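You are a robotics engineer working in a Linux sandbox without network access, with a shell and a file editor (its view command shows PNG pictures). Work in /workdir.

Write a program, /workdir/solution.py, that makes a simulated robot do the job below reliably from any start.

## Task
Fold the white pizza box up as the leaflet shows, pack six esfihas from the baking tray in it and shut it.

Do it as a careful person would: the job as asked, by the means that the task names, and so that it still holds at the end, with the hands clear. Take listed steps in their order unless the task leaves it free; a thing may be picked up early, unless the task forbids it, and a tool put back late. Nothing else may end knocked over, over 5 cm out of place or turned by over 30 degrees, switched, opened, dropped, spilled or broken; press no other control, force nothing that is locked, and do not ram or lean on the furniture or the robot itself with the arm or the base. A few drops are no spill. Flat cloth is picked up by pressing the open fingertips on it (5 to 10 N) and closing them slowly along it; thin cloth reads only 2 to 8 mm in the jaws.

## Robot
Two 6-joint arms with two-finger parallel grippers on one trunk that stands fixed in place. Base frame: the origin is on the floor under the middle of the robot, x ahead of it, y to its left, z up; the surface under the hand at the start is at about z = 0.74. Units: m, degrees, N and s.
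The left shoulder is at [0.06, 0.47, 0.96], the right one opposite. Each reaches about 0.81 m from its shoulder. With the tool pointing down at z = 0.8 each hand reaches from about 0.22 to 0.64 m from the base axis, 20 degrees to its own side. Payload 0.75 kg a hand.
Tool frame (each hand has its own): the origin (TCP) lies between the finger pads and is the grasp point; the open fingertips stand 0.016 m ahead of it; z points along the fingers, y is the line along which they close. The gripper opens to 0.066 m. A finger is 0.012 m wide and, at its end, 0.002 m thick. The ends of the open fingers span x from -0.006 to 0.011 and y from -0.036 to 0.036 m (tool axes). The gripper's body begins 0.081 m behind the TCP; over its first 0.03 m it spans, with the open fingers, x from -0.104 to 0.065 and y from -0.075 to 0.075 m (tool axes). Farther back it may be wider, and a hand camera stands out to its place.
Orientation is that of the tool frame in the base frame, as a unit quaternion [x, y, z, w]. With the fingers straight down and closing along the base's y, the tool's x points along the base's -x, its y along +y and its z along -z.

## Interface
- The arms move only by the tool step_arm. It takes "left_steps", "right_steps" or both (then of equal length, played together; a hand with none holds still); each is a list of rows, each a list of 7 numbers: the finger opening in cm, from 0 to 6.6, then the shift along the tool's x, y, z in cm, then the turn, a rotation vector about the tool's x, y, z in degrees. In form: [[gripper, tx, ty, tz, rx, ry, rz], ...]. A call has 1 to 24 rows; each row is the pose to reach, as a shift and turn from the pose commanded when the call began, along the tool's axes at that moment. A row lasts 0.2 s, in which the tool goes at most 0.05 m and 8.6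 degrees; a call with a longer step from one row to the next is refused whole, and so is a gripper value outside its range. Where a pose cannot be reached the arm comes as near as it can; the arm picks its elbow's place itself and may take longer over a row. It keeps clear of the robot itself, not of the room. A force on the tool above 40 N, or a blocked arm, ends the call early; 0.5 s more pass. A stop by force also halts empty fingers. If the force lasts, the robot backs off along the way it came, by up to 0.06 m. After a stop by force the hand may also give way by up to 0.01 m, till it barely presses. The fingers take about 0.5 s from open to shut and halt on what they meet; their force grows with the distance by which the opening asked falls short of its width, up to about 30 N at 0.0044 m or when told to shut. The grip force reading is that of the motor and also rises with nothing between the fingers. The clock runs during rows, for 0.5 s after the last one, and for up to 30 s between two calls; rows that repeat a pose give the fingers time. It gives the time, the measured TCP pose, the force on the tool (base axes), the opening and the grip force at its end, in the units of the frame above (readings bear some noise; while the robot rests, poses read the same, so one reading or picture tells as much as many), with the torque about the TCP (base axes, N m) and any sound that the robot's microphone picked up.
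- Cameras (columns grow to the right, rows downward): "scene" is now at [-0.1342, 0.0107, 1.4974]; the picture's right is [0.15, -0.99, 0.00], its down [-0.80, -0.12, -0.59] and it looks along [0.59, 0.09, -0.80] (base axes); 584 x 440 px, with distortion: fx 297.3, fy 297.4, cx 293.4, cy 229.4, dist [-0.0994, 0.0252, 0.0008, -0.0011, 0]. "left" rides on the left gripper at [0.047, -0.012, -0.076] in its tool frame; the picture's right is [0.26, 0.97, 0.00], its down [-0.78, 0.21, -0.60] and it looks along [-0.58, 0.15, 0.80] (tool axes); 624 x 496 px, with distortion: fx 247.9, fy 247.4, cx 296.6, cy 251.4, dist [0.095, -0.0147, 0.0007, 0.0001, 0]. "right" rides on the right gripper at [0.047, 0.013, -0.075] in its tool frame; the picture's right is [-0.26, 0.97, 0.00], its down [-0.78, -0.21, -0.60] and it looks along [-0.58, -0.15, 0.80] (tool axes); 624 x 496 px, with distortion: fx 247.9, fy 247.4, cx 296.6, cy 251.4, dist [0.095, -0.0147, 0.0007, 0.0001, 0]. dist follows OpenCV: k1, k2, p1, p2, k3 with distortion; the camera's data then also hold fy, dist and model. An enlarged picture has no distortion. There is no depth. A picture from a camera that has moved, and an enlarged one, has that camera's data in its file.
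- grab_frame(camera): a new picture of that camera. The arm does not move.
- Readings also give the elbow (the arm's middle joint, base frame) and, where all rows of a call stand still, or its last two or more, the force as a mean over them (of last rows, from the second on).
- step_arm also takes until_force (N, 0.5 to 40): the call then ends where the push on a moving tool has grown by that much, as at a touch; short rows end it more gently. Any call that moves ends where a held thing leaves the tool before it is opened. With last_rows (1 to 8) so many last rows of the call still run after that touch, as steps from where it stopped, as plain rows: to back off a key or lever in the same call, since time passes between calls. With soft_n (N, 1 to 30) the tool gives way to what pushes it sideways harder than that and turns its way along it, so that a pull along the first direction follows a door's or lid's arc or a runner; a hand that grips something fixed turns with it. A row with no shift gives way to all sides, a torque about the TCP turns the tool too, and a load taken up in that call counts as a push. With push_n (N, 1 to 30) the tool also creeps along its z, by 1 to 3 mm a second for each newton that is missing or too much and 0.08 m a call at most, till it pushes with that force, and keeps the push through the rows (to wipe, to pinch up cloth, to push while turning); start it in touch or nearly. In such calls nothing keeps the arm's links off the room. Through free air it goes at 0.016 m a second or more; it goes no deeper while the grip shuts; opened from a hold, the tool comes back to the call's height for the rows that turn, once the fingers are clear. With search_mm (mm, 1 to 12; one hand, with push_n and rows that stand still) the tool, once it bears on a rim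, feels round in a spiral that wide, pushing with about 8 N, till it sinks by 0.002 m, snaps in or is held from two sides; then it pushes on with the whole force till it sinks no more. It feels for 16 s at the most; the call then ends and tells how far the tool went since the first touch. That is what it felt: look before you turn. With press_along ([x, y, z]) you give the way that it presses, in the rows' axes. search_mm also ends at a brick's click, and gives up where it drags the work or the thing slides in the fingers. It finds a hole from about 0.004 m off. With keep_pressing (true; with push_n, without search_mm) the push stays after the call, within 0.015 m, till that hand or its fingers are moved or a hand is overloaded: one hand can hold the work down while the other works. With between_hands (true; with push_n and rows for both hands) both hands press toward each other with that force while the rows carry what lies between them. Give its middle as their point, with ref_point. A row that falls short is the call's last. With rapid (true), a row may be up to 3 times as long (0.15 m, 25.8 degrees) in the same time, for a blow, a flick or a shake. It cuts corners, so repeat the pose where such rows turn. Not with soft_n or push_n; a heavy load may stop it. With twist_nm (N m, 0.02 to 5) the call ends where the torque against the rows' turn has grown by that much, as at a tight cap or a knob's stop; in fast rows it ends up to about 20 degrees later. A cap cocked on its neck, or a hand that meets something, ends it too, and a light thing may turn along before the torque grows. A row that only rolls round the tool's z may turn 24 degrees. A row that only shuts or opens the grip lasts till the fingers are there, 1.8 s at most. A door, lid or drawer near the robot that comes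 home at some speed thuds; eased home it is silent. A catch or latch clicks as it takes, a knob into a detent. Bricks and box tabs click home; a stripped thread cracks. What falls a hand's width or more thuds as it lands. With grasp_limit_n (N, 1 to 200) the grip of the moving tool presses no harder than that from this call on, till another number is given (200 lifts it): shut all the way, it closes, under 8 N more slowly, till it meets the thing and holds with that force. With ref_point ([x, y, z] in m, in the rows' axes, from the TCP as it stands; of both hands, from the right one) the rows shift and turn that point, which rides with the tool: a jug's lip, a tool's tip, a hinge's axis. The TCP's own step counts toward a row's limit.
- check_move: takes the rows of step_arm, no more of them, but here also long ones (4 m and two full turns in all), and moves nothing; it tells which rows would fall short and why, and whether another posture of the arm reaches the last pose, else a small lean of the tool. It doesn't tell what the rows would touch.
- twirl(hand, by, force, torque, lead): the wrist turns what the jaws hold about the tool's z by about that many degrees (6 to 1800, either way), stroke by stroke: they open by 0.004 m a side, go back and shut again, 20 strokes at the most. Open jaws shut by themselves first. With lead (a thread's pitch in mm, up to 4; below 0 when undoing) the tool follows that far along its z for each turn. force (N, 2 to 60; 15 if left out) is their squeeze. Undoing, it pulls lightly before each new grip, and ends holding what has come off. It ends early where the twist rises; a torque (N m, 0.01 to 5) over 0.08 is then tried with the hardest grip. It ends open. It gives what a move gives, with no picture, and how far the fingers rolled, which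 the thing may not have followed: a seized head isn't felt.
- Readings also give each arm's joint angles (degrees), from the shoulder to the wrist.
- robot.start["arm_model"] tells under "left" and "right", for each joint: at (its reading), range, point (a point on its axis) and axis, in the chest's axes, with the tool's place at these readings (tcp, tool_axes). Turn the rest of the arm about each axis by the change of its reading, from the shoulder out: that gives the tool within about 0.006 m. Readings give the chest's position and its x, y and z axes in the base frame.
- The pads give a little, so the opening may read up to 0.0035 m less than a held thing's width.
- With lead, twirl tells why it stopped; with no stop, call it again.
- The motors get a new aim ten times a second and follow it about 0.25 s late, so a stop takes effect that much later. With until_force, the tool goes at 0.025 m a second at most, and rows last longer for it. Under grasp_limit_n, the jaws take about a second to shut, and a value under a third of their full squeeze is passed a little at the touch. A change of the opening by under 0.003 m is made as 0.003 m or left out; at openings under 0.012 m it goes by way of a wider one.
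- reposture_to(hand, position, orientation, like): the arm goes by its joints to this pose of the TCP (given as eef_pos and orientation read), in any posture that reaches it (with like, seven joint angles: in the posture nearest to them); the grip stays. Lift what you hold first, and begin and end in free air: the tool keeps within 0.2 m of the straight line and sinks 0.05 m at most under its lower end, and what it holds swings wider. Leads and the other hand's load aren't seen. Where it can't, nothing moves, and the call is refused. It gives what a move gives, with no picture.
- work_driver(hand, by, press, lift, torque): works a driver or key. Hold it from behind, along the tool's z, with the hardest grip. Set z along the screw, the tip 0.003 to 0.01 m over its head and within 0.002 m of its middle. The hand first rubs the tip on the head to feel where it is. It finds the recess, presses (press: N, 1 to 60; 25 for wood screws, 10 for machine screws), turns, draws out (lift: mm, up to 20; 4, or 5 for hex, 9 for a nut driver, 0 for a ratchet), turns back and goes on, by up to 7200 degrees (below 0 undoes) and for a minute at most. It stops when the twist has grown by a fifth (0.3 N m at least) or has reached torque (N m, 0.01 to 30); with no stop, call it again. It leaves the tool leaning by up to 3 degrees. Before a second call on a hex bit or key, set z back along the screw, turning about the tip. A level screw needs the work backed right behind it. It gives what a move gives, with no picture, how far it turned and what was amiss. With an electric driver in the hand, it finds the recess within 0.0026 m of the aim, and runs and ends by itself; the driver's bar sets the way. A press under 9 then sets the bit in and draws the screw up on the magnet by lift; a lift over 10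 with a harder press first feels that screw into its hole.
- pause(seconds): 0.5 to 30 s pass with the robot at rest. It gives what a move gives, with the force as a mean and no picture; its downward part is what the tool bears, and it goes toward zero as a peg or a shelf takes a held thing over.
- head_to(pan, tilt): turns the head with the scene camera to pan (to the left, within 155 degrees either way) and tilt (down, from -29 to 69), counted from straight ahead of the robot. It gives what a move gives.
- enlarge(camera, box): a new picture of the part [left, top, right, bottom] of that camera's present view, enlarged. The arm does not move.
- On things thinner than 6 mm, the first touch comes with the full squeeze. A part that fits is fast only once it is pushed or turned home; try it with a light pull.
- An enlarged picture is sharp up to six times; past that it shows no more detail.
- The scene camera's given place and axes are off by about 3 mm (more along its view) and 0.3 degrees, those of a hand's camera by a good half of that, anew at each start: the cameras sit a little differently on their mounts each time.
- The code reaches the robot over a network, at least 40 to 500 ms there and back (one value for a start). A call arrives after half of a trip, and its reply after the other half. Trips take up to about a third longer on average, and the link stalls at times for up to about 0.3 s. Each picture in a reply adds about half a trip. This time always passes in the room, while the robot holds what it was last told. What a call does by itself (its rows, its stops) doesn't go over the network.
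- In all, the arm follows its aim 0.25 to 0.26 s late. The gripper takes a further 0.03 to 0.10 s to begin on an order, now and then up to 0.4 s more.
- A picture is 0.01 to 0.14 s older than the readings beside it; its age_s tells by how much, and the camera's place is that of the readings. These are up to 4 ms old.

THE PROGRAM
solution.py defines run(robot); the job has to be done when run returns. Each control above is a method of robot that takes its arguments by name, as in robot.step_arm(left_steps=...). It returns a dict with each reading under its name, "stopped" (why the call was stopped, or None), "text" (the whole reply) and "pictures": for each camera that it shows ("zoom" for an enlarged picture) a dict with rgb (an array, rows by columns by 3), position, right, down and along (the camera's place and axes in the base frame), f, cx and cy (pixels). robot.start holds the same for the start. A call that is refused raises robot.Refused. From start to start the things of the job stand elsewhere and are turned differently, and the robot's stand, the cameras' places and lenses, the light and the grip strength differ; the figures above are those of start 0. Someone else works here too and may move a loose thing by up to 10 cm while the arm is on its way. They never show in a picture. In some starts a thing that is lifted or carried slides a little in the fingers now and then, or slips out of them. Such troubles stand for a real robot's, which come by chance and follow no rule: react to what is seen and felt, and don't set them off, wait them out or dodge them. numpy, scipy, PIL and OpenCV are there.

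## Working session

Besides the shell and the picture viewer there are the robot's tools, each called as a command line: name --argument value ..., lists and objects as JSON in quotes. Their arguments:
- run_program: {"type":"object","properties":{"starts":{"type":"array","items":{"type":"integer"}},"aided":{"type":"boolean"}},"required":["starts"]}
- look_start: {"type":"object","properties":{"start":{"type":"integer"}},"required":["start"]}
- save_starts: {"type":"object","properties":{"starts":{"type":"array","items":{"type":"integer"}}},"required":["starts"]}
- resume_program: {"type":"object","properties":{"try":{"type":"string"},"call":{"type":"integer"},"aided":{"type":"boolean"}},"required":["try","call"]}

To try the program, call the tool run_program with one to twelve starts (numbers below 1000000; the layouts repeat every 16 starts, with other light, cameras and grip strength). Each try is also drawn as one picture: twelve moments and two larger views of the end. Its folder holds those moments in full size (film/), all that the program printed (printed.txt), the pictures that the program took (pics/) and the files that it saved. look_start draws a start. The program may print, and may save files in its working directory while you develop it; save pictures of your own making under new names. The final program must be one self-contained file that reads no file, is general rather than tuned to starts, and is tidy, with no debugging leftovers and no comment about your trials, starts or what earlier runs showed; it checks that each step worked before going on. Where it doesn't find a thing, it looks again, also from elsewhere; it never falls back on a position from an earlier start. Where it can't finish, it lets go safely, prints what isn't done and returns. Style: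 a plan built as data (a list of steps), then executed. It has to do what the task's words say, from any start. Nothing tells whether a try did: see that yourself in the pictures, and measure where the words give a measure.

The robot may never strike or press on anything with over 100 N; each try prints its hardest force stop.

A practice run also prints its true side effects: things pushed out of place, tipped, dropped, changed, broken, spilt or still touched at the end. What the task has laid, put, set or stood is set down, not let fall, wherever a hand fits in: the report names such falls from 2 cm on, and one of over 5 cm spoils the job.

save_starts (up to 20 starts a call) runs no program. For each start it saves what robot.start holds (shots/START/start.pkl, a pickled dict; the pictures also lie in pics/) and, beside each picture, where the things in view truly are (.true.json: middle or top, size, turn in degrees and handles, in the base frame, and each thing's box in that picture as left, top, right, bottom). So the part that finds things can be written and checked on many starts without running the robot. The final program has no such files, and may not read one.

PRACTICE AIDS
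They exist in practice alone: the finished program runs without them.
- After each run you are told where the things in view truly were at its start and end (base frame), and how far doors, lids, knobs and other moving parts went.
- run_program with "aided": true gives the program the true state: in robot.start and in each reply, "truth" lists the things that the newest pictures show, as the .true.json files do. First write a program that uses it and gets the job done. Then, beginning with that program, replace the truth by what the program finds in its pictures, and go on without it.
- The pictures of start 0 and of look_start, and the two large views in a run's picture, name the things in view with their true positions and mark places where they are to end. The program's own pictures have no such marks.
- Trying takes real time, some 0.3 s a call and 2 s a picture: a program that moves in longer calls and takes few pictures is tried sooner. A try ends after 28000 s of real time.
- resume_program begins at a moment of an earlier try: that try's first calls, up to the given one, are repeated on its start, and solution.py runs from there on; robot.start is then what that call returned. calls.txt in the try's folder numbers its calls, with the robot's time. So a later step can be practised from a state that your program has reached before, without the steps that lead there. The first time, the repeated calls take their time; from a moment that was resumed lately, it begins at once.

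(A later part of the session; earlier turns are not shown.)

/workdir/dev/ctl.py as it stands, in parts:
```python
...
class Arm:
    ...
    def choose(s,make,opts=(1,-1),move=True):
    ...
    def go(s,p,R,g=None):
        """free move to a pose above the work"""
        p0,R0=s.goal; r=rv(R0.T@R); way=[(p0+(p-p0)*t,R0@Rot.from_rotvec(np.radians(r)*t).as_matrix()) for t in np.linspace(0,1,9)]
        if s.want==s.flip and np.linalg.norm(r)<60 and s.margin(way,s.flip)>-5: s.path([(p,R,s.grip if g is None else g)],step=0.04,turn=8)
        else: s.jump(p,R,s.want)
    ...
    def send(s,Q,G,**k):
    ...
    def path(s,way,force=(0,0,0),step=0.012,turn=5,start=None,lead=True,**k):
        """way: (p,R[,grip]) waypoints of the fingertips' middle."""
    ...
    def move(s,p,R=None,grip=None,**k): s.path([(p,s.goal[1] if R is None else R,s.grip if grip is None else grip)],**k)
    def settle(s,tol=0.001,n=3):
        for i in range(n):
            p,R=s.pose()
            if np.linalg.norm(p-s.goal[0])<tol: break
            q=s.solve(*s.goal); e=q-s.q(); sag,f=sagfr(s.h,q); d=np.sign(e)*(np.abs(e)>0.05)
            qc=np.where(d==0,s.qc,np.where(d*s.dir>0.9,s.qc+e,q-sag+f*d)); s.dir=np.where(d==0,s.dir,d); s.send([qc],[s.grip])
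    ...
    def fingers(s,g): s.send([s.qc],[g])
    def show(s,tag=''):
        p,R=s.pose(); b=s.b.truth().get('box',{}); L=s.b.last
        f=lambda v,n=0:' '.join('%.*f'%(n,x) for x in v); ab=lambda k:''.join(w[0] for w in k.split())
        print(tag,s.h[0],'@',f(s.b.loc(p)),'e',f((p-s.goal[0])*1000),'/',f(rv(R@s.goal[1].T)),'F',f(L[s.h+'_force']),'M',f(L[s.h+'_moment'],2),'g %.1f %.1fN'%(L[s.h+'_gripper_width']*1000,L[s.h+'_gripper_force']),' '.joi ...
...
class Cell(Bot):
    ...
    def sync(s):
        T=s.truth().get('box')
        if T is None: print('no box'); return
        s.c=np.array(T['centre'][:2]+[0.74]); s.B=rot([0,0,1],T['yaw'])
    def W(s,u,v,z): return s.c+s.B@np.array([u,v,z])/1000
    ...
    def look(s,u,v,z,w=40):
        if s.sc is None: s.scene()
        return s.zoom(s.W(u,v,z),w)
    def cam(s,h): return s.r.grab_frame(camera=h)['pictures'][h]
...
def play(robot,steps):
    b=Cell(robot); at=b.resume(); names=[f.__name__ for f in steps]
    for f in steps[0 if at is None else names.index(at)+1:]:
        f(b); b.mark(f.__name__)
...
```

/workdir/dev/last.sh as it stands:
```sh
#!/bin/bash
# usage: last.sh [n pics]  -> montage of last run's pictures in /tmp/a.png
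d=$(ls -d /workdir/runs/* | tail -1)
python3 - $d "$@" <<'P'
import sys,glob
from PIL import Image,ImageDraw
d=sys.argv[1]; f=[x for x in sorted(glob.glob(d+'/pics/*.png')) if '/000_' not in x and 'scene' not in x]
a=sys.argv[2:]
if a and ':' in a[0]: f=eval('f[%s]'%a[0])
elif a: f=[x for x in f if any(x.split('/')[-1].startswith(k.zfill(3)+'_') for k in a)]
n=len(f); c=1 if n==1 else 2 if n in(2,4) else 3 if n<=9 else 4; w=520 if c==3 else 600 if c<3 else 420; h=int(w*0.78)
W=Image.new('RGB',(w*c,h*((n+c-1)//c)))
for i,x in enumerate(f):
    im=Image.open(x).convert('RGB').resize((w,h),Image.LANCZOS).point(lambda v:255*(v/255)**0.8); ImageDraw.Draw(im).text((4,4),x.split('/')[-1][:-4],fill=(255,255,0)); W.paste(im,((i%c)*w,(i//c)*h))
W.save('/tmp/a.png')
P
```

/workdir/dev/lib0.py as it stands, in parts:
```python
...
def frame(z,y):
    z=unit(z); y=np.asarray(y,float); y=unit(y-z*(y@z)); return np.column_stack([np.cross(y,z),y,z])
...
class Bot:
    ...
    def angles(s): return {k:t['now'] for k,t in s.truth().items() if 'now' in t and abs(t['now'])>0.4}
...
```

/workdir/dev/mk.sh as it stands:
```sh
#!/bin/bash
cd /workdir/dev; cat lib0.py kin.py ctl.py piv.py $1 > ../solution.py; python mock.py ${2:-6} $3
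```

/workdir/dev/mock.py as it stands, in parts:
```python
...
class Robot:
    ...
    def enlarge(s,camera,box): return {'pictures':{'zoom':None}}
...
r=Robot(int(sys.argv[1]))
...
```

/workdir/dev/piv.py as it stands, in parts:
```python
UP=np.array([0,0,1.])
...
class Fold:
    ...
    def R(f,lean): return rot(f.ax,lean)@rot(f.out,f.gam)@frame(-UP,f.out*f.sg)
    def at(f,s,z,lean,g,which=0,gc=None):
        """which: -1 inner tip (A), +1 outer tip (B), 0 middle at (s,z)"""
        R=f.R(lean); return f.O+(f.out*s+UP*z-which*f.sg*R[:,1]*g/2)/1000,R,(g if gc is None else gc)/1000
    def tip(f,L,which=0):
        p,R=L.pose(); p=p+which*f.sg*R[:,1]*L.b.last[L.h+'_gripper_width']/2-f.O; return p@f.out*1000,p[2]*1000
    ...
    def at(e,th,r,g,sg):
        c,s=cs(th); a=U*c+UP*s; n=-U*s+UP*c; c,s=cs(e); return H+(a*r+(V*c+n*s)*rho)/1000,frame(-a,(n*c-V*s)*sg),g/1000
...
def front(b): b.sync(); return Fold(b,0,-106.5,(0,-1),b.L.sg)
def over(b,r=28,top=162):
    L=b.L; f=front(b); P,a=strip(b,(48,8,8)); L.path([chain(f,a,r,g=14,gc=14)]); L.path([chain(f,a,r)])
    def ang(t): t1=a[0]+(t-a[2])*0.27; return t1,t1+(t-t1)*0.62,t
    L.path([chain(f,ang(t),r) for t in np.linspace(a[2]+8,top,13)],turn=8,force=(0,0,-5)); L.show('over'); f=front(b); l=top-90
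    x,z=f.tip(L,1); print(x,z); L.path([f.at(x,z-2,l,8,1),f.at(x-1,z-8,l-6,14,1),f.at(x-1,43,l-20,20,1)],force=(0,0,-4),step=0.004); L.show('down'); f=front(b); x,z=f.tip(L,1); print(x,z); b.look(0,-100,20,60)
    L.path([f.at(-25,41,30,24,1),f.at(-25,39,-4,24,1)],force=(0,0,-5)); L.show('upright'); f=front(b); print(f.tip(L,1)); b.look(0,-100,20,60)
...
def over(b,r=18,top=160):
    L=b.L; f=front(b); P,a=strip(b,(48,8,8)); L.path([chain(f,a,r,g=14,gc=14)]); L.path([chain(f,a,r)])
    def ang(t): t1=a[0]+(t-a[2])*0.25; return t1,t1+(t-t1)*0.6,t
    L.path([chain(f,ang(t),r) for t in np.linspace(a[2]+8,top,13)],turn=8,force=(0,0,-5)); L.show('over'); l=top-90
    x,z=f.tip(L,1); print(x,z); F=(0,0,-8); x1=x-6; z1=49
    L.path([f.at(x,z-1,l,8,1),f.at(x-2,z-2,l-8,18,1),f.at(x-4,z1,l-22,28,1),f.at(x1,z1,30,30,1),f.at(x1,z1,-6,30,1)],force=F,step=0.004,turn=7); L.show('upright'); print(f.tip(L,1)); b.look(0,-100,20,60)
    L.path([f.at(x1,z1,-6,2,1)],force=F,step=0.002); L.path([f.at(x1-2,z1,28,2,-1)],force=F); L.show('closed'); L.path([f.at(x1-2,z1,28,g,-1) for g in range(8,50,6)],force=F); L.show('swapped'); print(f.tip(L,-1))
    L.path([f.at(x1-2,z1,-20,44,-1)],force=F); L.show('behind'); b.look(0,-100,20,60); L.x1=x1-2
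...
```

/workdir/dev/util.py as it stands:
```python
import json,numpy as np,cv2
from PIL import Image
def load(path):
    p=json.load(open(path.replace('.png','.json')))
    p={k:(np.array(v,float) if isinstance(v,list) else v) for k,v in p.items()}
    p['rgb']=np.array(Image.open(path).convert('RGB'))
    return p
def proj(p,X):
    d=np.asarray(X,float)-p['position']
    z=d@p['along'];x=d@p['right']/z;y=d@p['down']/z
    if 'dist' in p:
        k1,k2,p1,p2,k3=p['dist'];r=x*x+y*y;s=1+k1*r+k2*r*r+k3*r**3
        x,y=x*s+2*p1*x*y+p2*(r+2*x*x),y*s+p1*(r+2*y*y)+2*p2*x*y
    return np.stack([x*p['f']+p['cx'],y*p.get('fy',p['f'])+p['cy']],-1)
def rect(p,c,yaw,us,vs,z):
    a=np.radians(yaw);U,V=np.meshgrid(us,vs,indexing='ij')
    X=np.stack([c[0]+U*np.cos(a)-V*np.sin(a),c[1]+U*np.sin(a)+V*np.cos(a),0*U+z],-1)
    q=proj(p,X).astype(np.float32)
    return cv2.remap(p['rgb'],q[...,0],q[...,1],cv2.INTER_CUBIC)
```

resume_program --try "053_start6" --call 308 --aided true

```text
start 6: the program ran to its end; ended at 576 s after 11 calls; force stops 0; side effects: none; picture: runs/054_start6/film.png
truly, at the start (base frame, m): white pizza box middle [0.413, 0.142, 0.741], turned 1.0 degrees; esfiha middle [0.474, -0.345, 0.753], turned 1.0 degrees; white pizza box inside top [0.412, 0.144, 0.743], turned 1.0 degrees; esfiha middle [0.397, -0.318, 0.753], turned 51.0 degrees; esfiha middle [0.502, -0.268, 0.753], turned -99.0 degrees; esfiha middle [0.452, -0.163, 0.753], turned -149.0 degrees; esfiha middle [0.424, -0.24, 0.753], turned -49.0 degrees; esfiha middle [0.529, -0.19, 0.753], turned 161.0 degrees; white pizza box front wall middle [0.415, 0.014, 0.741], turned to -0.0 degrees (shut 90.0, open 0.0); white pizza box left front ear middle [0.292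, 0.01, 0.741], turned to 0.0 degrees (shut 90.0, open 0.0); white pizza box wall top middle [0.416, -0.011, 0.741], turned to 0.0 degrees (shut 90.0, open 0.0); white pizza box inner wall middle [0.416, -0.035, 0.741], turned to 0.0 degrees (shut 90.0, open 0.0); white pizza box left side middle [0.289, 0.14, 0.741], turned to 0.0 degrees (shut 90.0, open 0.0); white pizza box right front ear middle [0.538, 0.014, 0.741], turned to 0.0 degrees (shut 90.0, open 0.0); white pizza box right side middle [0.536, 0.145, 0.741], turned to 0.0 degrees (shut 90.0, open 0.0); baking tray middle [0.463, -0.254, 0.744], turned 161.0 degrees
truly, at the end (base frame, m): white pizza box middle [0.318, 0.342, 0.742], turned -11.0 degrees; esfiha middle [0.474, -0.345, 0.753], turned 1.0 degrees; white pizza box inside top [0.319, 0.343, 0.743], turned -11.0 degrees; esfiha middle [0.397, -0.318, 0.753], turned 51.0 degrees; esfiha middle [0.502, -0.268, 0.753], turned -99.0 degrees; esfiha middle [0.452, -0.163, 0.753], turned -149.0 degrees; esfiha middle [0.424, -0.24, 0.753], turned -49.0 degrees; esfiha middle [0.529, -0.19, 0.753], turned 161.0 degrees; white pizza box wall top middle [0.298, 0.24, 0.786], turned to 69.9 degrees (shut 90.0, open 0.0); white pizza box inner wall middle [0.299, 0.244, 0.766], turned to 108.3 degrees (shut 90.0, open 0.0); white pizza box front wall middle [0.297, 0.237, 0.763], turned to 89.7 degrees (shut 90.0, open 0.0); white pizza box right side middle [0.418, 0.322, 0.763], turned to 88.2 degrees (shut 90.0, open 0.0); white pizza box left side middle [0.218, 0.362, 0.763], turned to 88.2 degrees (shut 90.0, open 0.0); white pizza box right back ear middle [0.417, 0.434, 0.764], turned to 75.1 degrees (shut 90.0, open 0.0); white pizza box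 left back ear middle [0.263, 0.465, 0.764], turned to 74.9 degrees (shut 90.0, open 0.0); white pizza box back wall middle [0.344, 0.468, 0.742], turned to -0.0 degrees (shut 90.0, open 0.0)
truly, parts that move: white pizza box front wall turns from 90 (shut) to 0 (open) degrees: -0 at the start, -0 to 90.6 on the way, 89.7 at the end; white pizza box left front ear turns from 90 (shut) to 0 (open) degrees: 0 at the start, 0 to 0 on the way, 0 at the end; white pizza box wall top turns from 90 (shut) to 0 (open) degrees: 0 at the start, 0 to 87.2 on the way, 69.9 at the end; white pizza box inner wall turns from 90 (shut) to 0 (open) degrees: 0 at the start, 0 to 110.1 on the way, 108.3 at the end; white pizza box left side turns from 90 (shut) to 0 (open) degrees: 0 at the start, 0 to 89.1 on the way, 88.2 at the end; white pizza box right front ear turns from 90 (shut) to 0 (open) degrees: 0 at the start, 0 to 0 on the way, 0 at the end; white pizza box right side turns from 90 (shut) to 0 (open) degrees: 0 at the start, 0 to 89.1 on the way, 88.2 at the end; white pizza box right back ear turns from 90 (shut) to 0 (open) degrees: 75.3 at the start, 75.1 to 75.3 on the way, 75.1 at the end
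tight l @ 1 -105 10 e 4 -4 3 / -1 -1 0 F -1 2 4 M 0.25 0.16 -0.01 g 9.2 15.0N fw=90 iw=110 wt=70 rs=88 ls=88 rbe=75 lbe=75 box 316 350 744 -11.0 1 
-6.2652338045204266 9.650065292646115
down l @ 3 -107 9 e 2 -1 1 / -0 -0 0 F -3 4 3 M 0.12 -0.06 0.03 g 9.2 20.6N fw=90 iw=110 wt=70 rs=88 ls=88 rbe=75 lbe=75 box 317 349 744 -11.0 1 
-4.549053493098328 8.707773163930565
lean l @ 0 -110 10 e 0 0 1 / -0 -1 -1 F 1 -1 8 M 1.15 -0.04 -0.03 g 13.9 20.9N fw=91 iw=109 wt=71 rs=88 ls=88 rbe=75 lbe=75 box 316 347 744 -11.0 1 
lean l @ 1 -112 11 e 1 1 1 / 0 -1 -1 F 2 -1 8 M 1.20 0.05 0.02 g 19.1 21.1N fw=91 iw=109 wt=71 rs=88 ls=88 rbe=75 lbe=75 box 316 347 743 -11.0 1 
open l @ 1 -112 11 e 2 1 1 / -0 -1 -0 F 2 -0 2 M -0.03 0.14 0.03 g 26.1 0.5N fw=90 iw=109 wt=71 rs=88 ls=88 rbe=75 lbe=75 box 318 349 743 -11.0 1 
open l @ 1 -112 11 e 1 0 1 / -0 -1 -0 F -1 1 0 M 0.05 -0.04 0.05 g 32.0 0.4N fw=90 iw=109 wt=71 rs=88 ls=88 rbe=75 lbe=75 box 318 351 742 -11.0  
off l @ 3 -114 92 e 2 -2 2 / -0 -1 0 F 0 0 -5 M -0.06 -0.11 0.02 g 39.9 0.0N wt=70 iw=108 fw=90 rs=88 ls=88 rbe=75 lbe=75 box 318 342 742 -11.0  
MARK homeA clock 575.9
```

```bash
cd /workdir/dev; grep " 575.9 " ../runs/054_start6/calls.txt; cat >> piv.py <<'E'
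def pressA(b):
    L=b.L; b.sync(); P=b.W(0,-99,49); sg=L.choose(lambda o:[(P,frame(-UP,b.B[:,0]*o))]); R=frame(-UP,b.B[:,0]*sg)
    L.go(P+UP*0.04,R,0.04); L.move(P+UP*0.008); L.settle()
    for F,z in((6,2),(12,4),(18,5),(23,5)): L.move(P-UP*z/1000,force=(0,0,-F)); L.show('press %d'%F)
    L.move(P+UP*0.05); L.show('off'); b.look(0,-100,20,60); L.show('off')
E
cat > e20.py <<'E'
def homeA(b): b.L.sg=1
def pressB(b): b.look(0,-100,20,60); pressA(b)
def run(robot): play(robot,[homeA,pressB])
E
./mk.sh e20.py 2>&1 | tail -1
```

```text
318 575.9 s step_arm
mock ok, calls 10 ['14 -1 0']
```

resume_program --try "054_start6" --call 318 --aided true

```text
start 6: the program ran to its end; ended at 587 s after 11 calls; force stops 1, the hardest at 40 N; side effects: esfiha box roll is still touched; picture: runs/055_start6/film.png
truly, at the start (base frame, m): white pizza box middle [0.413, 0.142, 0.741], turned 1.0 degrees; esfiha middle [0.474, -0.345, 0.753], turned 1.0 degrees; white pizza box inside top [0.412, 0.144, 0.743], turned 1.0 degrees; esfiha middle [0.397, -0.318, 0.753], turned 51.0 degrees; esfiha middle [0.502, -0.268, 0.753], turned -99.0 degrees; esfiha middle [0.452, -0.163, 0.753], turned -149.0 degrees; esfiha middle [0.424, -0.24, 0.753], turned -49.0 degrees; esfiha middle [0.529, -0.19, 0.753], turned 161.0 degrees; white pizza box front wall middle [0.415, 0.014, 0.741], turned to -0.0 degrees (shut 90.0, open 0.0); white pizza box left front ear middle [0.292, 0.01, 0.741], turned to 0.0 degrees (shut 90.0, open 0.0); white pizza box wall top middle [0.416, -0.011, 0.741], turned to 0.0 degrees (shut 90.0, open 0.0); white pizza box inner wall middle [0.416, -0.035, 0.741], turned to 0.0 degrees (shut 90.0, open 0.0); white pizza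 box left side middle [0.289, 0.14, 0.741], turned to 0.0 degrees (shut 90.0, open 0.0); white pizza box right front ear middle [0.538, 0.014, 0.741], turned to 0.0 degrees (shut 90.0, open 0.0); white pizza box right side middle [0.536, 0.145, 0.741], turned to 0.0 degrees (shut 90.0, open 0.0); baking tray middle [0.463, -0.254, 0.744], turned 161.0 degrees
truly, at the end (base frame, m): white pizza box middle [0.318, 0.342, 0.742], turned -11.0 degrees; esfiha middle [0.474, -0.345, 0.753], turned 1.0 degrees; white pizza box inside top [0.319, 0.343, 0.743], turned -11.0 degrees; esfiha middle [0.397, -0.318, 0.753], turned 51.0 degrees; esfiha middle [0.502, -0.268, 0.753], turned -99.0 degrees; esfiha middle [0.452, -0.163, 0.753], turned -149.0 degrees; esfiha middle [0.424, -0.24, 0.753], turned -49.0 degrees; esfiha middle [0.529, -0.19, 0.753], turned 161.0 degrees; white pizza box wall top middle [0.298, 0.24, 0.786], turned to 70.2 degrees (shut 90.0, open 0.0); white pizza box inner wall middle [0.299, 0.244, 0.766], turned to 107.6 degrees (shut 90.0, open 0.0); white pizza box front wall middle [0.297, 0.237, 0.763], turned to 89.6 degrees (shut 90.0, open 0.0); white pizza box left side middle [0.218, 0.362, 0.763], turned to 88.2 degrees (shut 90.0, open 0.0); white pizza box right side middle [0.419, 0.322, 0.763], turned to 88.2 degrees (shut 90.0, open 0.0); white pizza box left back ear middle [0.263, 0.465, 0.764], turned to 74.9 degrees (shut 90.0, open 0.0); white pizza box right back ear middle [0.417, 0.434, 0.764], turned to 75.1 degrees (shut 90.0, open 0.0); white pizza box back wall middle [0.344, 0.467, 0.742], turned to -0.1 degrees (shut 90.0, open 0.0)
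truly, parts that move: white pizza box front wall turns from 90 (shut) to 0 (open) degrees: -0 at the start, -0 to 90.6 on the way, 89.6 at the end; white pizza box left front ear turns from 90 (shut) to 0 (open) degrees: 0 at the start, 0 to 0 on the way, 0 at the end; white pizza box wall top turns from 90 (shut) to 0 (open) degrees: 0 at the start, 0 to 71.4 on the way, 70.2 at the end; white pizza box inner wall turns from 90 (shut) to 0 (open) degrees: 0 at the start, 0 to 110.1 on the way, 107.6 at the end; white pizza box left side turns from 90 (shut) to 0 (open) degrees: 0 at the start, 0 to 88.2 on the way, 88.2 at the end; white pizza box right front ear turns from 90 (shut) to 0 (open) degrees: 0 at the start, 0 to 0 on the way, 0 at the end; white pizza box right side turns from 90 (shut) to 0 (open) degrees: 0 at the start, 0 to 88.2 on the way, 88.2 at the end; white pizza box right back ear turns from 90 (shut) to 0 (open) degrees: 75.1 at the start, 75.1 to 75.1 on the way, 75.1 at the end
choose 15 0 0
press 6 l @ -3 -97 48 e -3 2 1 / 0 0 0 F -3 2 20 M 0.09 -0.08 -0.01 g 39.3 0.1N wt=70 iw=108 fw=90 ls=88 rs=88 lbe=75 rbe=75 box 318 342 742 -11.0  
press 12 l @ -3 -97 48 e -3 2 3 / 0 0 0 F -10 8 28 M 0.15 0.07 0.09 g 39.3 0.1N wt=70 iw=108 fw=90 ls=88 rs=88 lbe=75 rbe=75 box 318 342 742 -11.0  
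press 18 l @ -3 -97 48 e -2 2 4 / 0 0 0 F -9 7 34 M 0.14 0.06 0.15 g 39.3 0.2N wt=70 iw=108 fw=90 ls=88 rs=88 lbe=75 rbe=75 box 318 342 742 -11.0  
['stopped in row 2 (left hand): the force on the tool passed its limit at 40 N (the readings are from after the stop); the commanded pose is now the m
STOP l @ -3 -97 48 e -3 2 4 / 0 1 0 F -1 0 4 M -0.03 -0.15 -0.06 g 39.3 0.1N wt=70 iw=108 fw=90 ls=88 rs=88 lbe=75 rbe=75 box 318 342 742 -11.0
```

```bash
cd /workdir/dev; cat > e20.py <<'E'
def homeA(b): b.L.sg=1
def zoomh(b,pic,X,w=40):
    d=X-pic['position']; c=np.array([d@pic['right'],d@pic['down']])/(d@pic['along'])*pic['f']+[pic['cx'],pic['cy']]
    b.r.enlarge(camera='left',box=[int(max(0,c[0]-w)),int(max(0,c[1]-w*.75)),int(min(624,c[0]+w)),int(min(496,c[1]+w*.75))])
def lookB(b):
    L=b.L; b.look(0,-100,20,60); b.sync(); R=frame(b.B@[0,-.4,-1],b.B[:,0]); P=b.W(10,-50,40)
    if R[:,0]@b.B[:,1]<0: R=frame(R[:,2],-R[:,1])
    L.choose(lambda o:[(P,R)],move=False); L.go(P+UP*0.06,R,0.066); L.move(P); pic=b.cam('left')
    for u in(55,-55,90): zoomh(b,pic,b.W(u,-98,10),55)
def run(robot): play(robot,[homeA,lookB])
E
./mk.sh e20.py 2>&1 | tail -1
```

```text
mock ok, calls 2 ['15 0 0']
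```

resume_program --try "054_start6" --call 318 --aided true

```text
start 6: the program ran to its end; ended at 582 s after 8 calls; force stops 0; side effects: none; picture: runs/056_start6/film.png
truly, at the start (base frame, m): white pizza box middle [0.413, 0.142, 0.741], turned 1.0 degrees; esfiha middle [0.474, -0.345, 0.753], turned 1.0 degrees; white pizza box inside top [0.412, 0.144, 0.743], turned 1.0 degrees; esfiha middle [0.397, -0.318, 0.753], turned 51.0 degrees; esfiha middle [0.502, -0.268, 0.753], turned -99.0 degrees; esfiha middle [0.452, -0.163, 0.753], turned -149.0 degrees; esfiha middle [0.424, -0.24, 0.753], turned -49.0 degrees; esfiha middle [0.529, -0.19, 0.753], turned 161.0 degrees; white pizza box front wall middle [0.415, 0.014, 0.741], turned to -0.0 degrees (shut 90.0, open 0.0); white pizza box left front ear middle [0.292, 0.01, 0.741], turned to 0.0 degrees (shut 90.0, open 0.0); white pizza box wall top middle [0.416, -0.011, 0.741], turned to 0.0 degrees (shut 90.0, open 0.0); white pizza box inner wall middle [0.416, -0.035, 0.741], turned to 0.0 degrees (shut 90.0, open 0.0); white pizza box left side middle [0.289, 0.14, 0.741], turned to 0.0 degrees (shut 90.0, open 0.0); white pizza box right front ear middle [0.538, 0.014, 0.741], turned to 0.0 degrees (shut 90.0, open 0.0); white pizza box right side middle [0.536, 0.145, 0.741], turned to 0.0 degrees (shut 90.0, open 0.0); baking tray middle [0.463, -0.254, 0.744], turned 161.0 degrees
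truly, at the end (base frame, m): white pizza box middle [0.318, 0.342, 0.742], turned -11.0 degrees; esfiha middle [0.474, -0.345, 0.753], turned 1.0 degrees; white pizza box inside top [0.319, 0.343, 0.743], turned -11.0 degrees; esfiha middle [0.397, -0.318, 0.753], turned 51.0 degrees; esfiha middle [0.502, -0.268, 0.753], turned -99.0 degrees; esfiha middle [0.452, -0.163, 0.753], turned -149.0 degrees; esfiha middle [0.424, -0.24, 0.753], turned -49.0 degrees; esfiha middle [0.529, -0.19, 0.753], turned 161.0 degrees; white pizza box wall top middle [0.298, 0.24, 0.786], turned to 69.9 degrees (shut 90.0, open 0.0); white pizza box inner wall middle [0.299, 0.244, 0.766], turned to 108.3 degrees (shut 90.0, open 0.0); white pizza box front wall middle [0.297, 0.237, 0.763], turned to 89.7 degrees (shut 90.0, open 0.0); white pizza box right side middle [0.418, 0.322, 0.763], turned to 88.2 degrees (shut 90.0, open 0.0); white pizza box left front ear middle [0.224, 0.255, 0.764], turned to 89.6 degrees (shut 90.0, open 0.0); white pizza box left side middle [0.218, 0.362, 0.763], turned to 88.2 degrees (shut 90.0, open 0.0); white pizza box right back ear middle [0.417, 0.434, 0.764], turned to 75.1 degrees (shut 90.0, open 0.0); white pizza box left back ear middle [0.263, 0.465, 0.764], turned to 74.9 degrees (shut 90.0, open 0.0)
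truly, parts that move: white pizza box front wall turns from 90 (shut) to 0 (open) degrees: -0 at the start, -0 to 89.7 on the way, 89.7 at the end; white pizza box left front ear turns from 90 (shut) to 0 (open) degrees: 0 at the start, 0 to 89.6 on the way, 89.6 at the end; white pizza box wall top turns from 90 (shut) to 0 (open) degrees: 0 at the start, 0 to 69.9 on the way, 69.9 at the end; white pizza box inner wall turns from 90 (shut) to 0 (open) degrees: 0 at the start, 0 to 108.3 on the way, 108.3 at the end; white pizza box left side turns from 90 (shut) to 0 (open) degrees: 0 at the start, 0 to 88.2 on the way, 88.2 at the end; white pizza box right front ear turns from 90 (shut) to 0 (open) degrees: 0 at the start, 0 to 0 on the way, 0 at the end; white pizza box right side turns from 90 (shut) to 0 (open) degrees: 0 at the start, 0 to 88.2 on the way, 88.2 at the end; white pizza box right back ear turns from 90 (shut) to 0 (open) degrees: 75.1 at the start, 75.1 to 75.1 on the way, 75.1 at the end
choose 15 0 0
MARK lookB clock 580.8
```

```bash
cd /workdir/dev; ./last.sh 1:
```

```text
(no output)
```

View /tmp/a.png

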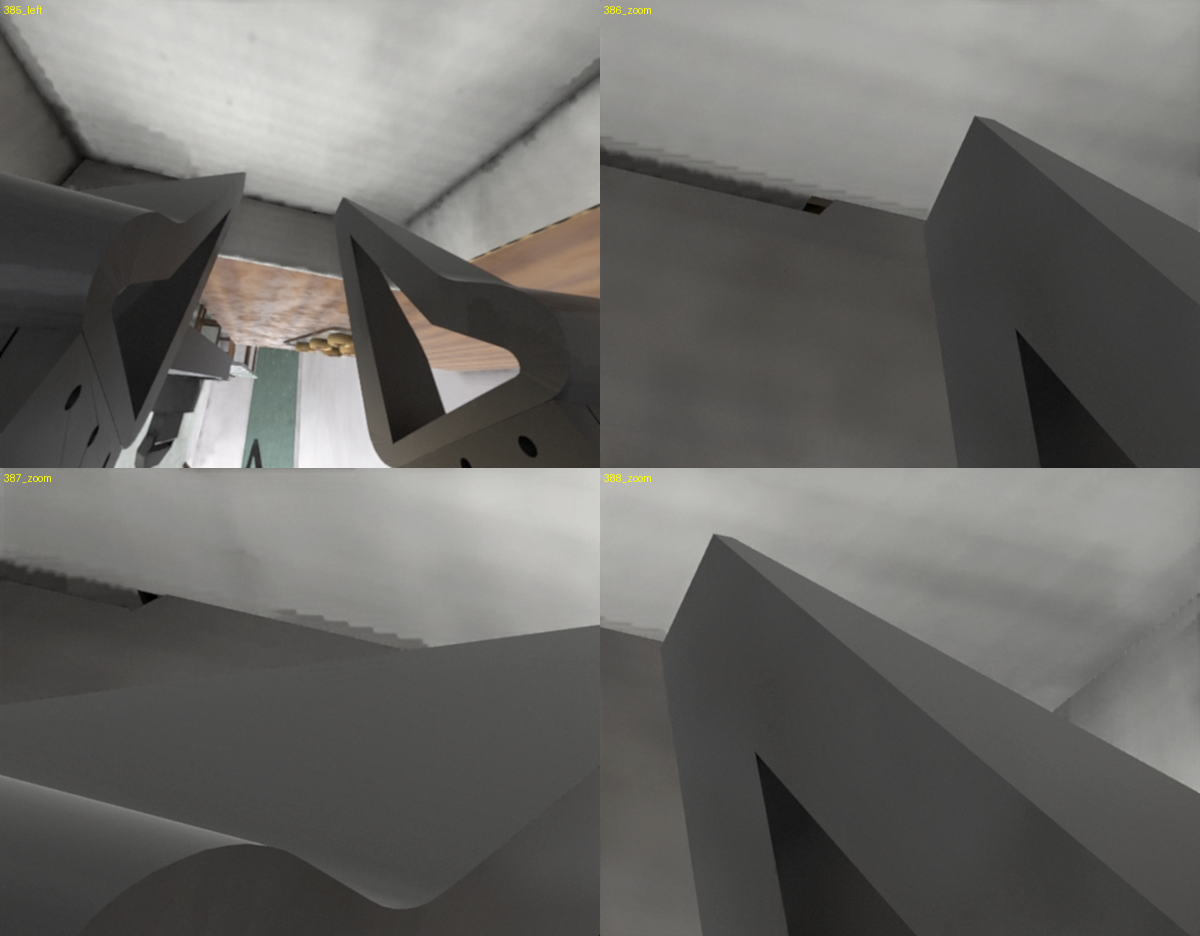

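```bash
cd /workdir/dev; cat >> piv.py <<'E'
def homeA(b):
    L=b.L; f=front(b); x,z=f.tip(L,-1); print(x,z)
    for dz,F,S in((4,6,14),(6,10,14),(7,10,8),(7,10,5)):
        L.path([f.at(x,z-dz,8,10,-1,0)],force=(0,0,-F),grasp_limit_n=S); L.show('down'); print(np.round(f.tip(L,-1),1),[b.angles().get(k) for k in('front wall','wall top','inner wall')])
    b.look(0,-100,20,60); L.send([L.qc],[0.02],grasp_limit_n=200); L.show('open')
    L.fingers(0.04); L.move(L.goal[0]+[0,0,0.08]); L.show('off'); b.look(0,-100,20,60)
E
cat > e20.py <<'E'
def tuckA(b): b.L.sg=1
def run(robot): play(robot,[tuckA,homeA])
E
./mk.sh e20.py 2>&1 | tail -1
```

```text
(no output)
```

resume_program --try "053_start6" --call 308 --aided true

```text
start 6: the program ran to its end; ended at 574 s after 10 calls; force stops 0; side effects: none; picture: runs/057_start6/film.png
truly, at the start (base frame, m): white pizza box middle [0.413, 0.142, 0.741], turned 1.0 degrees; esfiha middle [0.474, -0.345, 0.753], turned 1.0 degrees; white pizza box inside top [0.412, 0.144, 0.743], turned 1.0 degrees; esfiha middle [0.397, -0.318, 0.753], turned 51.0 degrees; esfiha middle [0.502, -0.268, 0.753], turned -99.0 degrees; esfiha middle [0.452, -0.163, 0.753], turned -149.0 degrees; esfiha middle [0.424, -0.24, 0.753], turned -49.0 degrees; esfiha middle [0.529, -0.19, 0.753], turned 161.0 degrees; white pizza box front wall middle [0.415, 0.014, 0.741], turned to -0.0 degrees (shut 90.0, open 0.0); white pizza box left front ear middle [0.292, 0.01, 0.741], turned to 0.0 degrees (shut 90.0, open 0.0); white pizza box wall top middle [0.416, -0.011, 0.741], turned to 0.0 degrees (shut 90.0, open 0.0); white pizza box inner wall middle [0.416, -0.035, 0.741], turned to 0.0 degrees (shut 90.0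, open 0.0); white pizza box left side middle [0.289, 0.14, 0.741], turned to 0.0 degrees (shut 90.0, open 0.0); white pizza box right front ear middle [0.538, 0.014, 0.741], turned to 0.0 degrees (shut 90.0, open 0.0); white pizza box right side middle [0.536, 0.145, 0.741], turned to 0.0 degrees (shut 90.0, open 0.0); baking tray middle [0.463, -0.254, 0.744], turned 161.0 degrees
truly, at the end (base frame, m): white pizza box middle [0.319, 0.357, 0.741], turned -11.0 degrees; esfiha middle [0.474, -0.345, 0.753], turned 1.0 degrees; white pizza box inside top [0.319, 0.359, 0.743], turned -11.0 degrees; esfiha middle [0.397, -0.318, 0.753], turned 51.0 degrees; esfiha middle [0.502, -0.268, 0.753], turned -99.0 degrees; esfiha middle [0.452, -0.163, 0.753], turned -149.0 degrees; esfiha middle [0.424, -0.24, 0.753], turned -49.0 degrees; esfiha middle [0.529, -0.19, 0.753], turned 161.0 degrees; white pizza box wall top middle [0.299, 0.256, 0.786], turned to 72.8 degrees (shut 90.0, open 0.0); white pizza box inner wall middle [0.3, 0.259, 0.765], turned to 105.8 degrees (shut 90.0, open 0.0); white pizza box front wall middle [0.298, 0.253, 0.763], turned to 89.6 degrees (shut 90.0, open 0.0); white pizza box left front ear middle [0.225, 0.27, 0.764], turned to 89.6 degrees (shut 90.0, open 0.0); white pizza box right side middle [0.419, 0.338, 0.763], turned to 88.3 degrees (shut 90.0, open 0.0); white pizza box left side middle [0.219, 0.377, 0.763], turned to 88.3 degrees (shut 90.0, open 0.0); white pizza box right back ear middle [0.417, 0.45, 0.764], turned to 75.1 degrees (shut 90.0, open 0.0); white pizza box left back ear middle [0.262, 0.48, 0.764], turned to 74.9 degrees (shut 90.0, open 0.0)
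truly, parts that move: white pizza box front wall turns from 90 (shut) to 0 (open) degrees: -0 at the start, -0 to 90.6 on the way, 89.6 at the end; white pizza box left front ear turns from 90 (shut) to 0 (open) degrees: 0 at the start, 0 to 89.6 on the way, 89.6 at the end; white pizza box wall top turns from 90 (shut) to 0 (open) degrees: 0 at the start, 0 to 72.8 on the way, 72.8 at the end; white pizza box inner wall turns from 90 (shut) to 0 (open) degrees: 0 at the start, 0 to 110.1 on the way, 105.8 at the end; white pizza box left side turns from 90 (shut) to 0 (open) degrees: 0 at the start, 0 to 88.3 on the way, 88.3 at the end; white pizza box right front ear turns from 90 (shut) to 0 (open) degrees: 0 at the start, 0 to 0 on the way, 0 at the end; white pizza box right side turns from 90 (shut) to 0 (open) degrees: 0 at the start, 0 to 88.3 on the way, 88.3 at the end; white pizza box right back ear turns from 90 (shut) to 0 (open) degrees: 75.1 at the start, 75.1 to 75.1 on the way, 75.1 at the end
-6.340137332111286 9.552318950571404
down l @ 2 -106 7 e 1 -1 1 / -0 -0 -0 F -4 4 3 M 0.28 -0.30 0.06 g 9.2 13.6N fw=91 iw=110 wt=70 rs=88 ls=88 rbe=75 lbe=75 box 316 350 743 -11.0 1 
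[-5.4  6.1] [90.6, 70.3, 109.7]
down l @ 0 -105 5 e 0 -0 0 / -0 -0 -0 F 0 2 10 M 0.34 -0.27 -0.03 g 9.6 14.0N fw=91 iw=109 wt=71 rs=88 ls=88 rbe=75 lbe=75 box 316 350 741 -11.0  
[-5.9  3.9] [90.6, 70.8, 109.3]
down l @ -0 -105 5 e -0 -0 1 / -0 -0 -0 F -4 2 10 M 0.28 0.00 0.06 g 9.9 8.8N fw=91 iw=109 wt=71 rs=88 ls=88 rbe=75 lbe=75 box 316 350 741 -11.0  
[-6.2  3.8] [90.6, 71.3, 108.8]
down l @ 0 -105 4 e 0 -0 1 / -0 -0 -0 F -4 4 8 M 0.14 -0.08 -0.01 g 9.9 4.3N fw=90 iw=108 wt=72 rs=88 ls=88 rbe=75 lbe=75 box 316 350 741 -11.0  
[-6.2  3.7] [90.5, 71.9, 108.3]
open l @ 1 -107 5 e 1 -2 2 / -0 -0 0 F -4 2 9 M 0.08 0.03 0.15 g 19.8 0.1N fw=90 iw=107 wt=73 rs=88 ls=88 rbe=75 lbe=75 box 317 353 741 -11.0  
off l @ 3 -106 85 e 3 -1 2 / -1 -1 0 F 0 0 -5 M -0.07 -0.05 -0.06 g 39.9 0.0N wt=73 iw=106 fw=90 rs=88 ls=88 rbe=75 lbe=75 box 319 357 741 -11.0  
MARK homeA clock 573.4
```

```bash
cd /workdir/dev; grep " 573.4 " ../runs/057_start6/calls.txt; sed -i 's/for F,z in((6,2),(12,4),(18,5),(23,5))/for F,z in((3,2),(6,3),(10,4),(15,5))/' piv.py; cat > e20.py <<'E'
def homeA(b): b.L.sg=1
def pressB(b): b.look(0,-100,20,60); pressA(b)
def run(robot): play(robot,[homeA,pressB])
E
./mk.sh e20.py 2>&1 | tail -1
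```

```text
317 573.4 s step_arm
mock ok, calls 10 ['14 -1 0']
```

resume_program --try "057_start6" --call 317 --aided true

```text
start 6: the program ran to its end; ended at 587 s after 13 calls; force stops 0; side effects: none; picture: runs/058_start6/film.png
truly, at the start (base frame, m): white pizza box middle [0.413, 0.142, 0.741], turned 1.0 degrees; esfiha middle [0.474, -0.345, 0.753], turned 1.0 degrees; white pizza box inside top [0.412, 0.144, 0.743], turned 1.0 degrees; esfiha middle [0.397, -0.318, 0.753], turned 51.0 degrees; esfiha middle [0.502, -0.268, 0.753], turned -99.0 degrees; esfiha middle [0.452, -0.163, 0.753], turned -149.0 degrees; esfiha middle [0.424, -0.24, 0.753], turned -49.0 degrees; esfiha middle [0.529, -0.19, 0.753], turned 161.0 degrees; white pizza box front wall middle [0.415, 0.014, 0.741], turned to -0.0 degrees (shut 90.0, open 0.0); white pizza box left front ear middle [0.292, 0.01, 0.741], turned to 0.0 degrees (shut 90.0, open 0.0); white pizza box wall top middle [0.416, -0.011, 0.741], turned to 0.0 degrees (shut 90.0, open 0.0); white pizza box inner wall middle [0.416, -0.035, 0.741], turned to 0.0 degrees (shut 90.0, open 0.0); white pizza box left side middle [0.289, 0.14, 0.741], turned to 0.0 degrees (shut 90.0, open 0.0); white pizza box right front ear middle [0.538, 0.014, 0.741], turned to 0.0 degrees (shut 90.0, open 0.0); white pizza box right side middle [0.536, 0.145, 0.741], turned to 0.0 degrees (shut 90.0, open 0.0); baking tray middle [0.463, -0.254, 0.744], turned 161.0 degrees
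truly, at the end (base frame, m): white pizza box middle [0.319, 0.357, 0.742], turned -11.0 degrees; esfiha middle [0.474, -0.345, 0.753], turned 1.0 degrees; white pizza box inside top [0.319, 0.359, 0.743], turned -11.0 degrees; esfiha middle [0.397, -0.318, 0.753], turned 51.0 degrees; esfiha middle [0.502, -0.268, 0.753], turned -99.0 degrees; esfiha middle [0.452, -0.163, 0.753], turned -149.0 degrees; esfiha middle [0.424, -0.24, 0.753], turned -49.0 degrees; esfiha middle [0.529, -0.19, 0.753], turned 161.0 degrees; white pizza box wall top middle [0.299, 0.255, 0.785], turned to 87.4 degrees (shut 90.0, open 0.0); white pizza box inner wall middle [0.3, 0.259, 0.764], turned to 91.6 degrees (shut 90.0, open 0.0); white pizza box front wall middle [0.299, 0.252, 0.763], turned to 89.3 degrees (shut 90.0, open 0.0); white pizza box left front ear middle [0.226, 0.27, 0.763], turned to 89.5 degrees (shut 90.0, open 0.0); white pizza box left side middle [0.219, 0.376, 0.763], turned to 88.9 degrees (shut 90.0, open 0.0); white pizza box right side middle [0.419, 0.338, 0.763], turned to 88.9 degrees (shut 90.0, open 0.0); white pizza box left back ear middle [0.263, 0.48, 0.763], turned to 74.9 degrees (shut 90.0, open 0.0); white pizza box right back ear middle [0.417, 0.45, 0.763], turned to 75.1 degrees (shut 90.0, open 0.0)
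truly, parts that move: white pizza box front wall turns from 90 (shut) to 0 (open) degrees: -0 at the start, -0 to 90.6 on the way, 89.3 at the end; white pizza box left front ear turns from 90 (shut) to 0 (open) degrees: 0 at the start, 0 to 89.6 on the way, 89.5 at the end; white pizza box wall top turns from 90 (shut) to 0 (open) degrees: 0 at the start, 0 to 87.4 on the way, 87.4 at the end; white pizza box inner wall turns from 90 (shut) to 0 (open) degrees: 0 at the start, 0 to 110.1 on the way, 91.6 at the end; white pizza box left side turns from 90 (shut) to 0 (open) degrees: 0 at the start, 0 to 88.9 on the way, 88.9 at the end; white pizza box right front ear turns from 90 (shut) to 0 (open) degrees: 0 at the start, 0 to 0 on the way, 0 at the end; white pizza box right side turns from 90 (shut) to 0 (open) degrees: 0 at the start, 0 to 88.9 on the way, 88.9 at the end; white pizza box right back ear turns from 90 (shut) to 0 (open) degrees: 75.1 at the start, 75.1 to 75.1 on the way, 75.1 at the end
choose 15 0 0
press 3 l @ -2 -98 47 e -1 1 0 / -0 -0 -0 F 1 2 12 M 0.16 0.32 -0.01 g 39.9 0.4N wt=79 iw=100 fw=89 lfe=90 ls=88 rs=88 lbe=75 rbe=75 box 319 357 742 -11.0  
['heard: click, click']
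press 6 l @ -2 -98 47 e -1 1 1 / 0 0 -0 F -5 6 15 M 0.13 -0.08 -0.16 g 39.6 0.0N wt=81 iw=98 fw=89 lfe=90 ls=89 rs=89 lbe=75 rbe=75 box 319 357 742 -11.0  
press 10 l @ -1 -98 47 e -1 1 2 / 0 0 -0 F -6 7 23 M 0.13 0.14 0.03 g 39.6 0.1N wt=81 iw=98 fw=89 lfe=90 ls=89 rs=89 lbe=75 rbe=75 box 319 357 742 -11.0  
press 15 l @ -1 -98 46 e -1 1 2 / 0 0 -0 F -7 7 26 M 0.11 0.10 -0.10 g 39.6 0.0N wt=85 iw=94 fw=89 lfe=90 ls=89 rs=89 lbe=75 rbe=75 box 319 357 742 -11.0  
off l @ -1 -100 99 e -1 -1 -0 / 0 0 0 F 0 1 -3 M -0.05 -0.03 0.00 g 39.9 0.0N wt=87 iw=92 fw=89 lfe=90 ls=89 rs=89 lbe=75 rbe=75 box 319 357 742 -11.0  
off l @ -1 -100 99 e -1 -1 -0 / 0 0 0 F 0 1 -3 M -0.05 -0.03 0.00 g 39.9 0.0N wt=87 iw=92 fw=89 lfe=90 ls=89 rs=89 lbe=75 rbe=75 box 319 357 742 -11.0  
MARK pressB clock 587.0
```

```bash
cd /workdir/dev
tail -2 ../runs/058_start6/calls.txt; grep -n "outline\|OUT\b" fit0.py | head; sed -n 1,22p fit0.py | cut -c1-260; cat mock.py | cut -c1-220
```

```text
329 587.0 s step_arm
330 587.2 s enlarge
from util import *
exec(open('lib0.py').read()); exec(open('kin.py').read())
from scipy.ndimage import map_coordinates,gaussian_filter
half=[(0,-195.5),(39,-195.5),(40,-198.5),(71,-198.5),(72,-195.5),(95.5,-195.5),(98.5,-149.3),(101.3,-149.3),(101.3,-110),(103.5,-110),(103.5,-157.7),(131.5,-157.7),(141.5,-137),(141.5,-103),(143.3,-103),(143.3,103),(141.5,103),(141.5,133),(131.5,152.8),(103.5,
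slot=[(37.5,-100.7),(37.5,-96),(73,-96),(73,-100.7),(37.5,-100.7)]
def samples():
    P=[];N=[]
    for poly in (half,slot):
      for a,b in zip(poly[:-1],poly[1:]):
        a=np.array(a);b=np.array(b);L=np.linalg.norm(b-a)
        if L<8: continue
        t=(b-a)/L;n=np.array([t[1],-t[0]])
        for s in np.linspace(2,L-2,max(2,int(L/4))):
            for m in (1,-1): P.append([*((a+t*s)*[m,1]),0]);N.append([*(n*[m,1]),0])
    return np.array(P)/1000,np.array(N)
P,N=samples()
def moved(p,x):
    R=Rot.from_rotvec(x[3:]).as_matrix(); q=dict(p); q['position']=p['position']+x[:3]
    for k in('right','down','along'): q[k]=R@p[k]
    return q
def fit(p,c,yaw,draw=None,x0=None):
    Rb=rot([0,0,1],yaw); X=P@Rb.T+[c[0],c[1],0.743]; Nw=N@Rb.T
"""dry run: python mock.py START [clock-state-file]; arms follow commands exactly"""
import sys,pickle,json,numpy as np,runpy,io,contextlib,os
from scipy.spatial.transform import Rotation as Rot
G=runpy.run_path('/workdir/solution.py'); ik,fk=G['ik'],G['fk']
class Robot:
    Refused=ValueError
    def __init__(s,n):
        s.start=pickle.load(open('/workdir/shots/%d/start.pkl'%n,'rb')); 
        import glob
        T=[]
        for f in glob.glob('/workdir/shots/%d/**/*scene*.true.json'%n,recursive=True): T=json.load(open(f))
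        s.start['truth']=T if isinstance(T,list) else T.get('things',T); s.start['stopped']=None; s.start['text']='clock'; s.start['mock']=1; s.s=dict(s.start); s.n=0; s.flip={}
    def set(s,h,p,R,g=None):
        q=ik(h,p,R,s.flip.get(h,False)); q=q+G['sagfr'](h,q)[0] if q is not None else None
        if q is None: raise RuntimeError('unreachable %s %s'%(h,p))
        s.cmd=getattr(s,'cmd',{}); s.cmd[h]=(p,R); p,R=fk(h,q)
        s.s=dict(s.s); s.s[h+'_eef_pos']=p.tolist(); s.s[h+'_orientation']=Rot.from_matrix(R).as_quat().tolist(); s.s[h+'_joint angles']=np.insert(q,2,0).tolist(); s.s['clock']+=0.0137
        s.s[h+'_gripper_force']=5
        if g is not None: s.s[h+'_gripper_width']=g
    def reposture_to(s,hand,position,orientation,like=None): s.n+=1; s.flip[hand]=like[5]<0; s.set(hand,np.array(position),Rot.from_quat(orientation).as_matrix()); return s.s
    def step_arm(s,**k):
        s.n+=1
        for h in('left','right'):
            if h+'_steps' in k:
                r=np.array(k[h+'_steps'][-1]); p,R=getattr(s,'cmd',{}).get(h) or (np.array(s.s[h+'_eef_pos']),Rot.from_quat(s.s[h+'_orientation']).as_matrix())
                s.set(h,p+R@r[1:4]/100,R@Rot.from_rotvec(np.radians(r[4:])).as_matrix(),r[0]/100)
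        return s.s
    def grab_frame(s,camera): return s.start
    def enlarge(s,camera,box): return {'pictures':{'zoom':None}}
    def pause(s,seconds): return s.s
    def head_to(s,pan,tilt): return s.s
r=Robot(int(sys.argv[1]))
if len(sys.argv)>2:
    T=[t for t in r.start['truth'] if t['name']=='white pizza box'][0]; x,y,w=map(float,sys.argv[2].split(',')); T['centre']=[x,y,.741]; T['yaw']=w
os.chdir('/tmp'); out=io.StringIO()
try:
    with contextlib.redirect_stdout(out): G['run'](r)
    print('mock ok, calls',r.n,[l[7:] for l in out.getvalue().split('\n') if l.startswith('choose')])
except Exception as e:
    import traceback; print('\n'.join(l[:120] for l in out.getvalue().split('\n')[-4:])); print(''.join(traceback.format_exc().split('\n  File')[-5:])[-900:])
```

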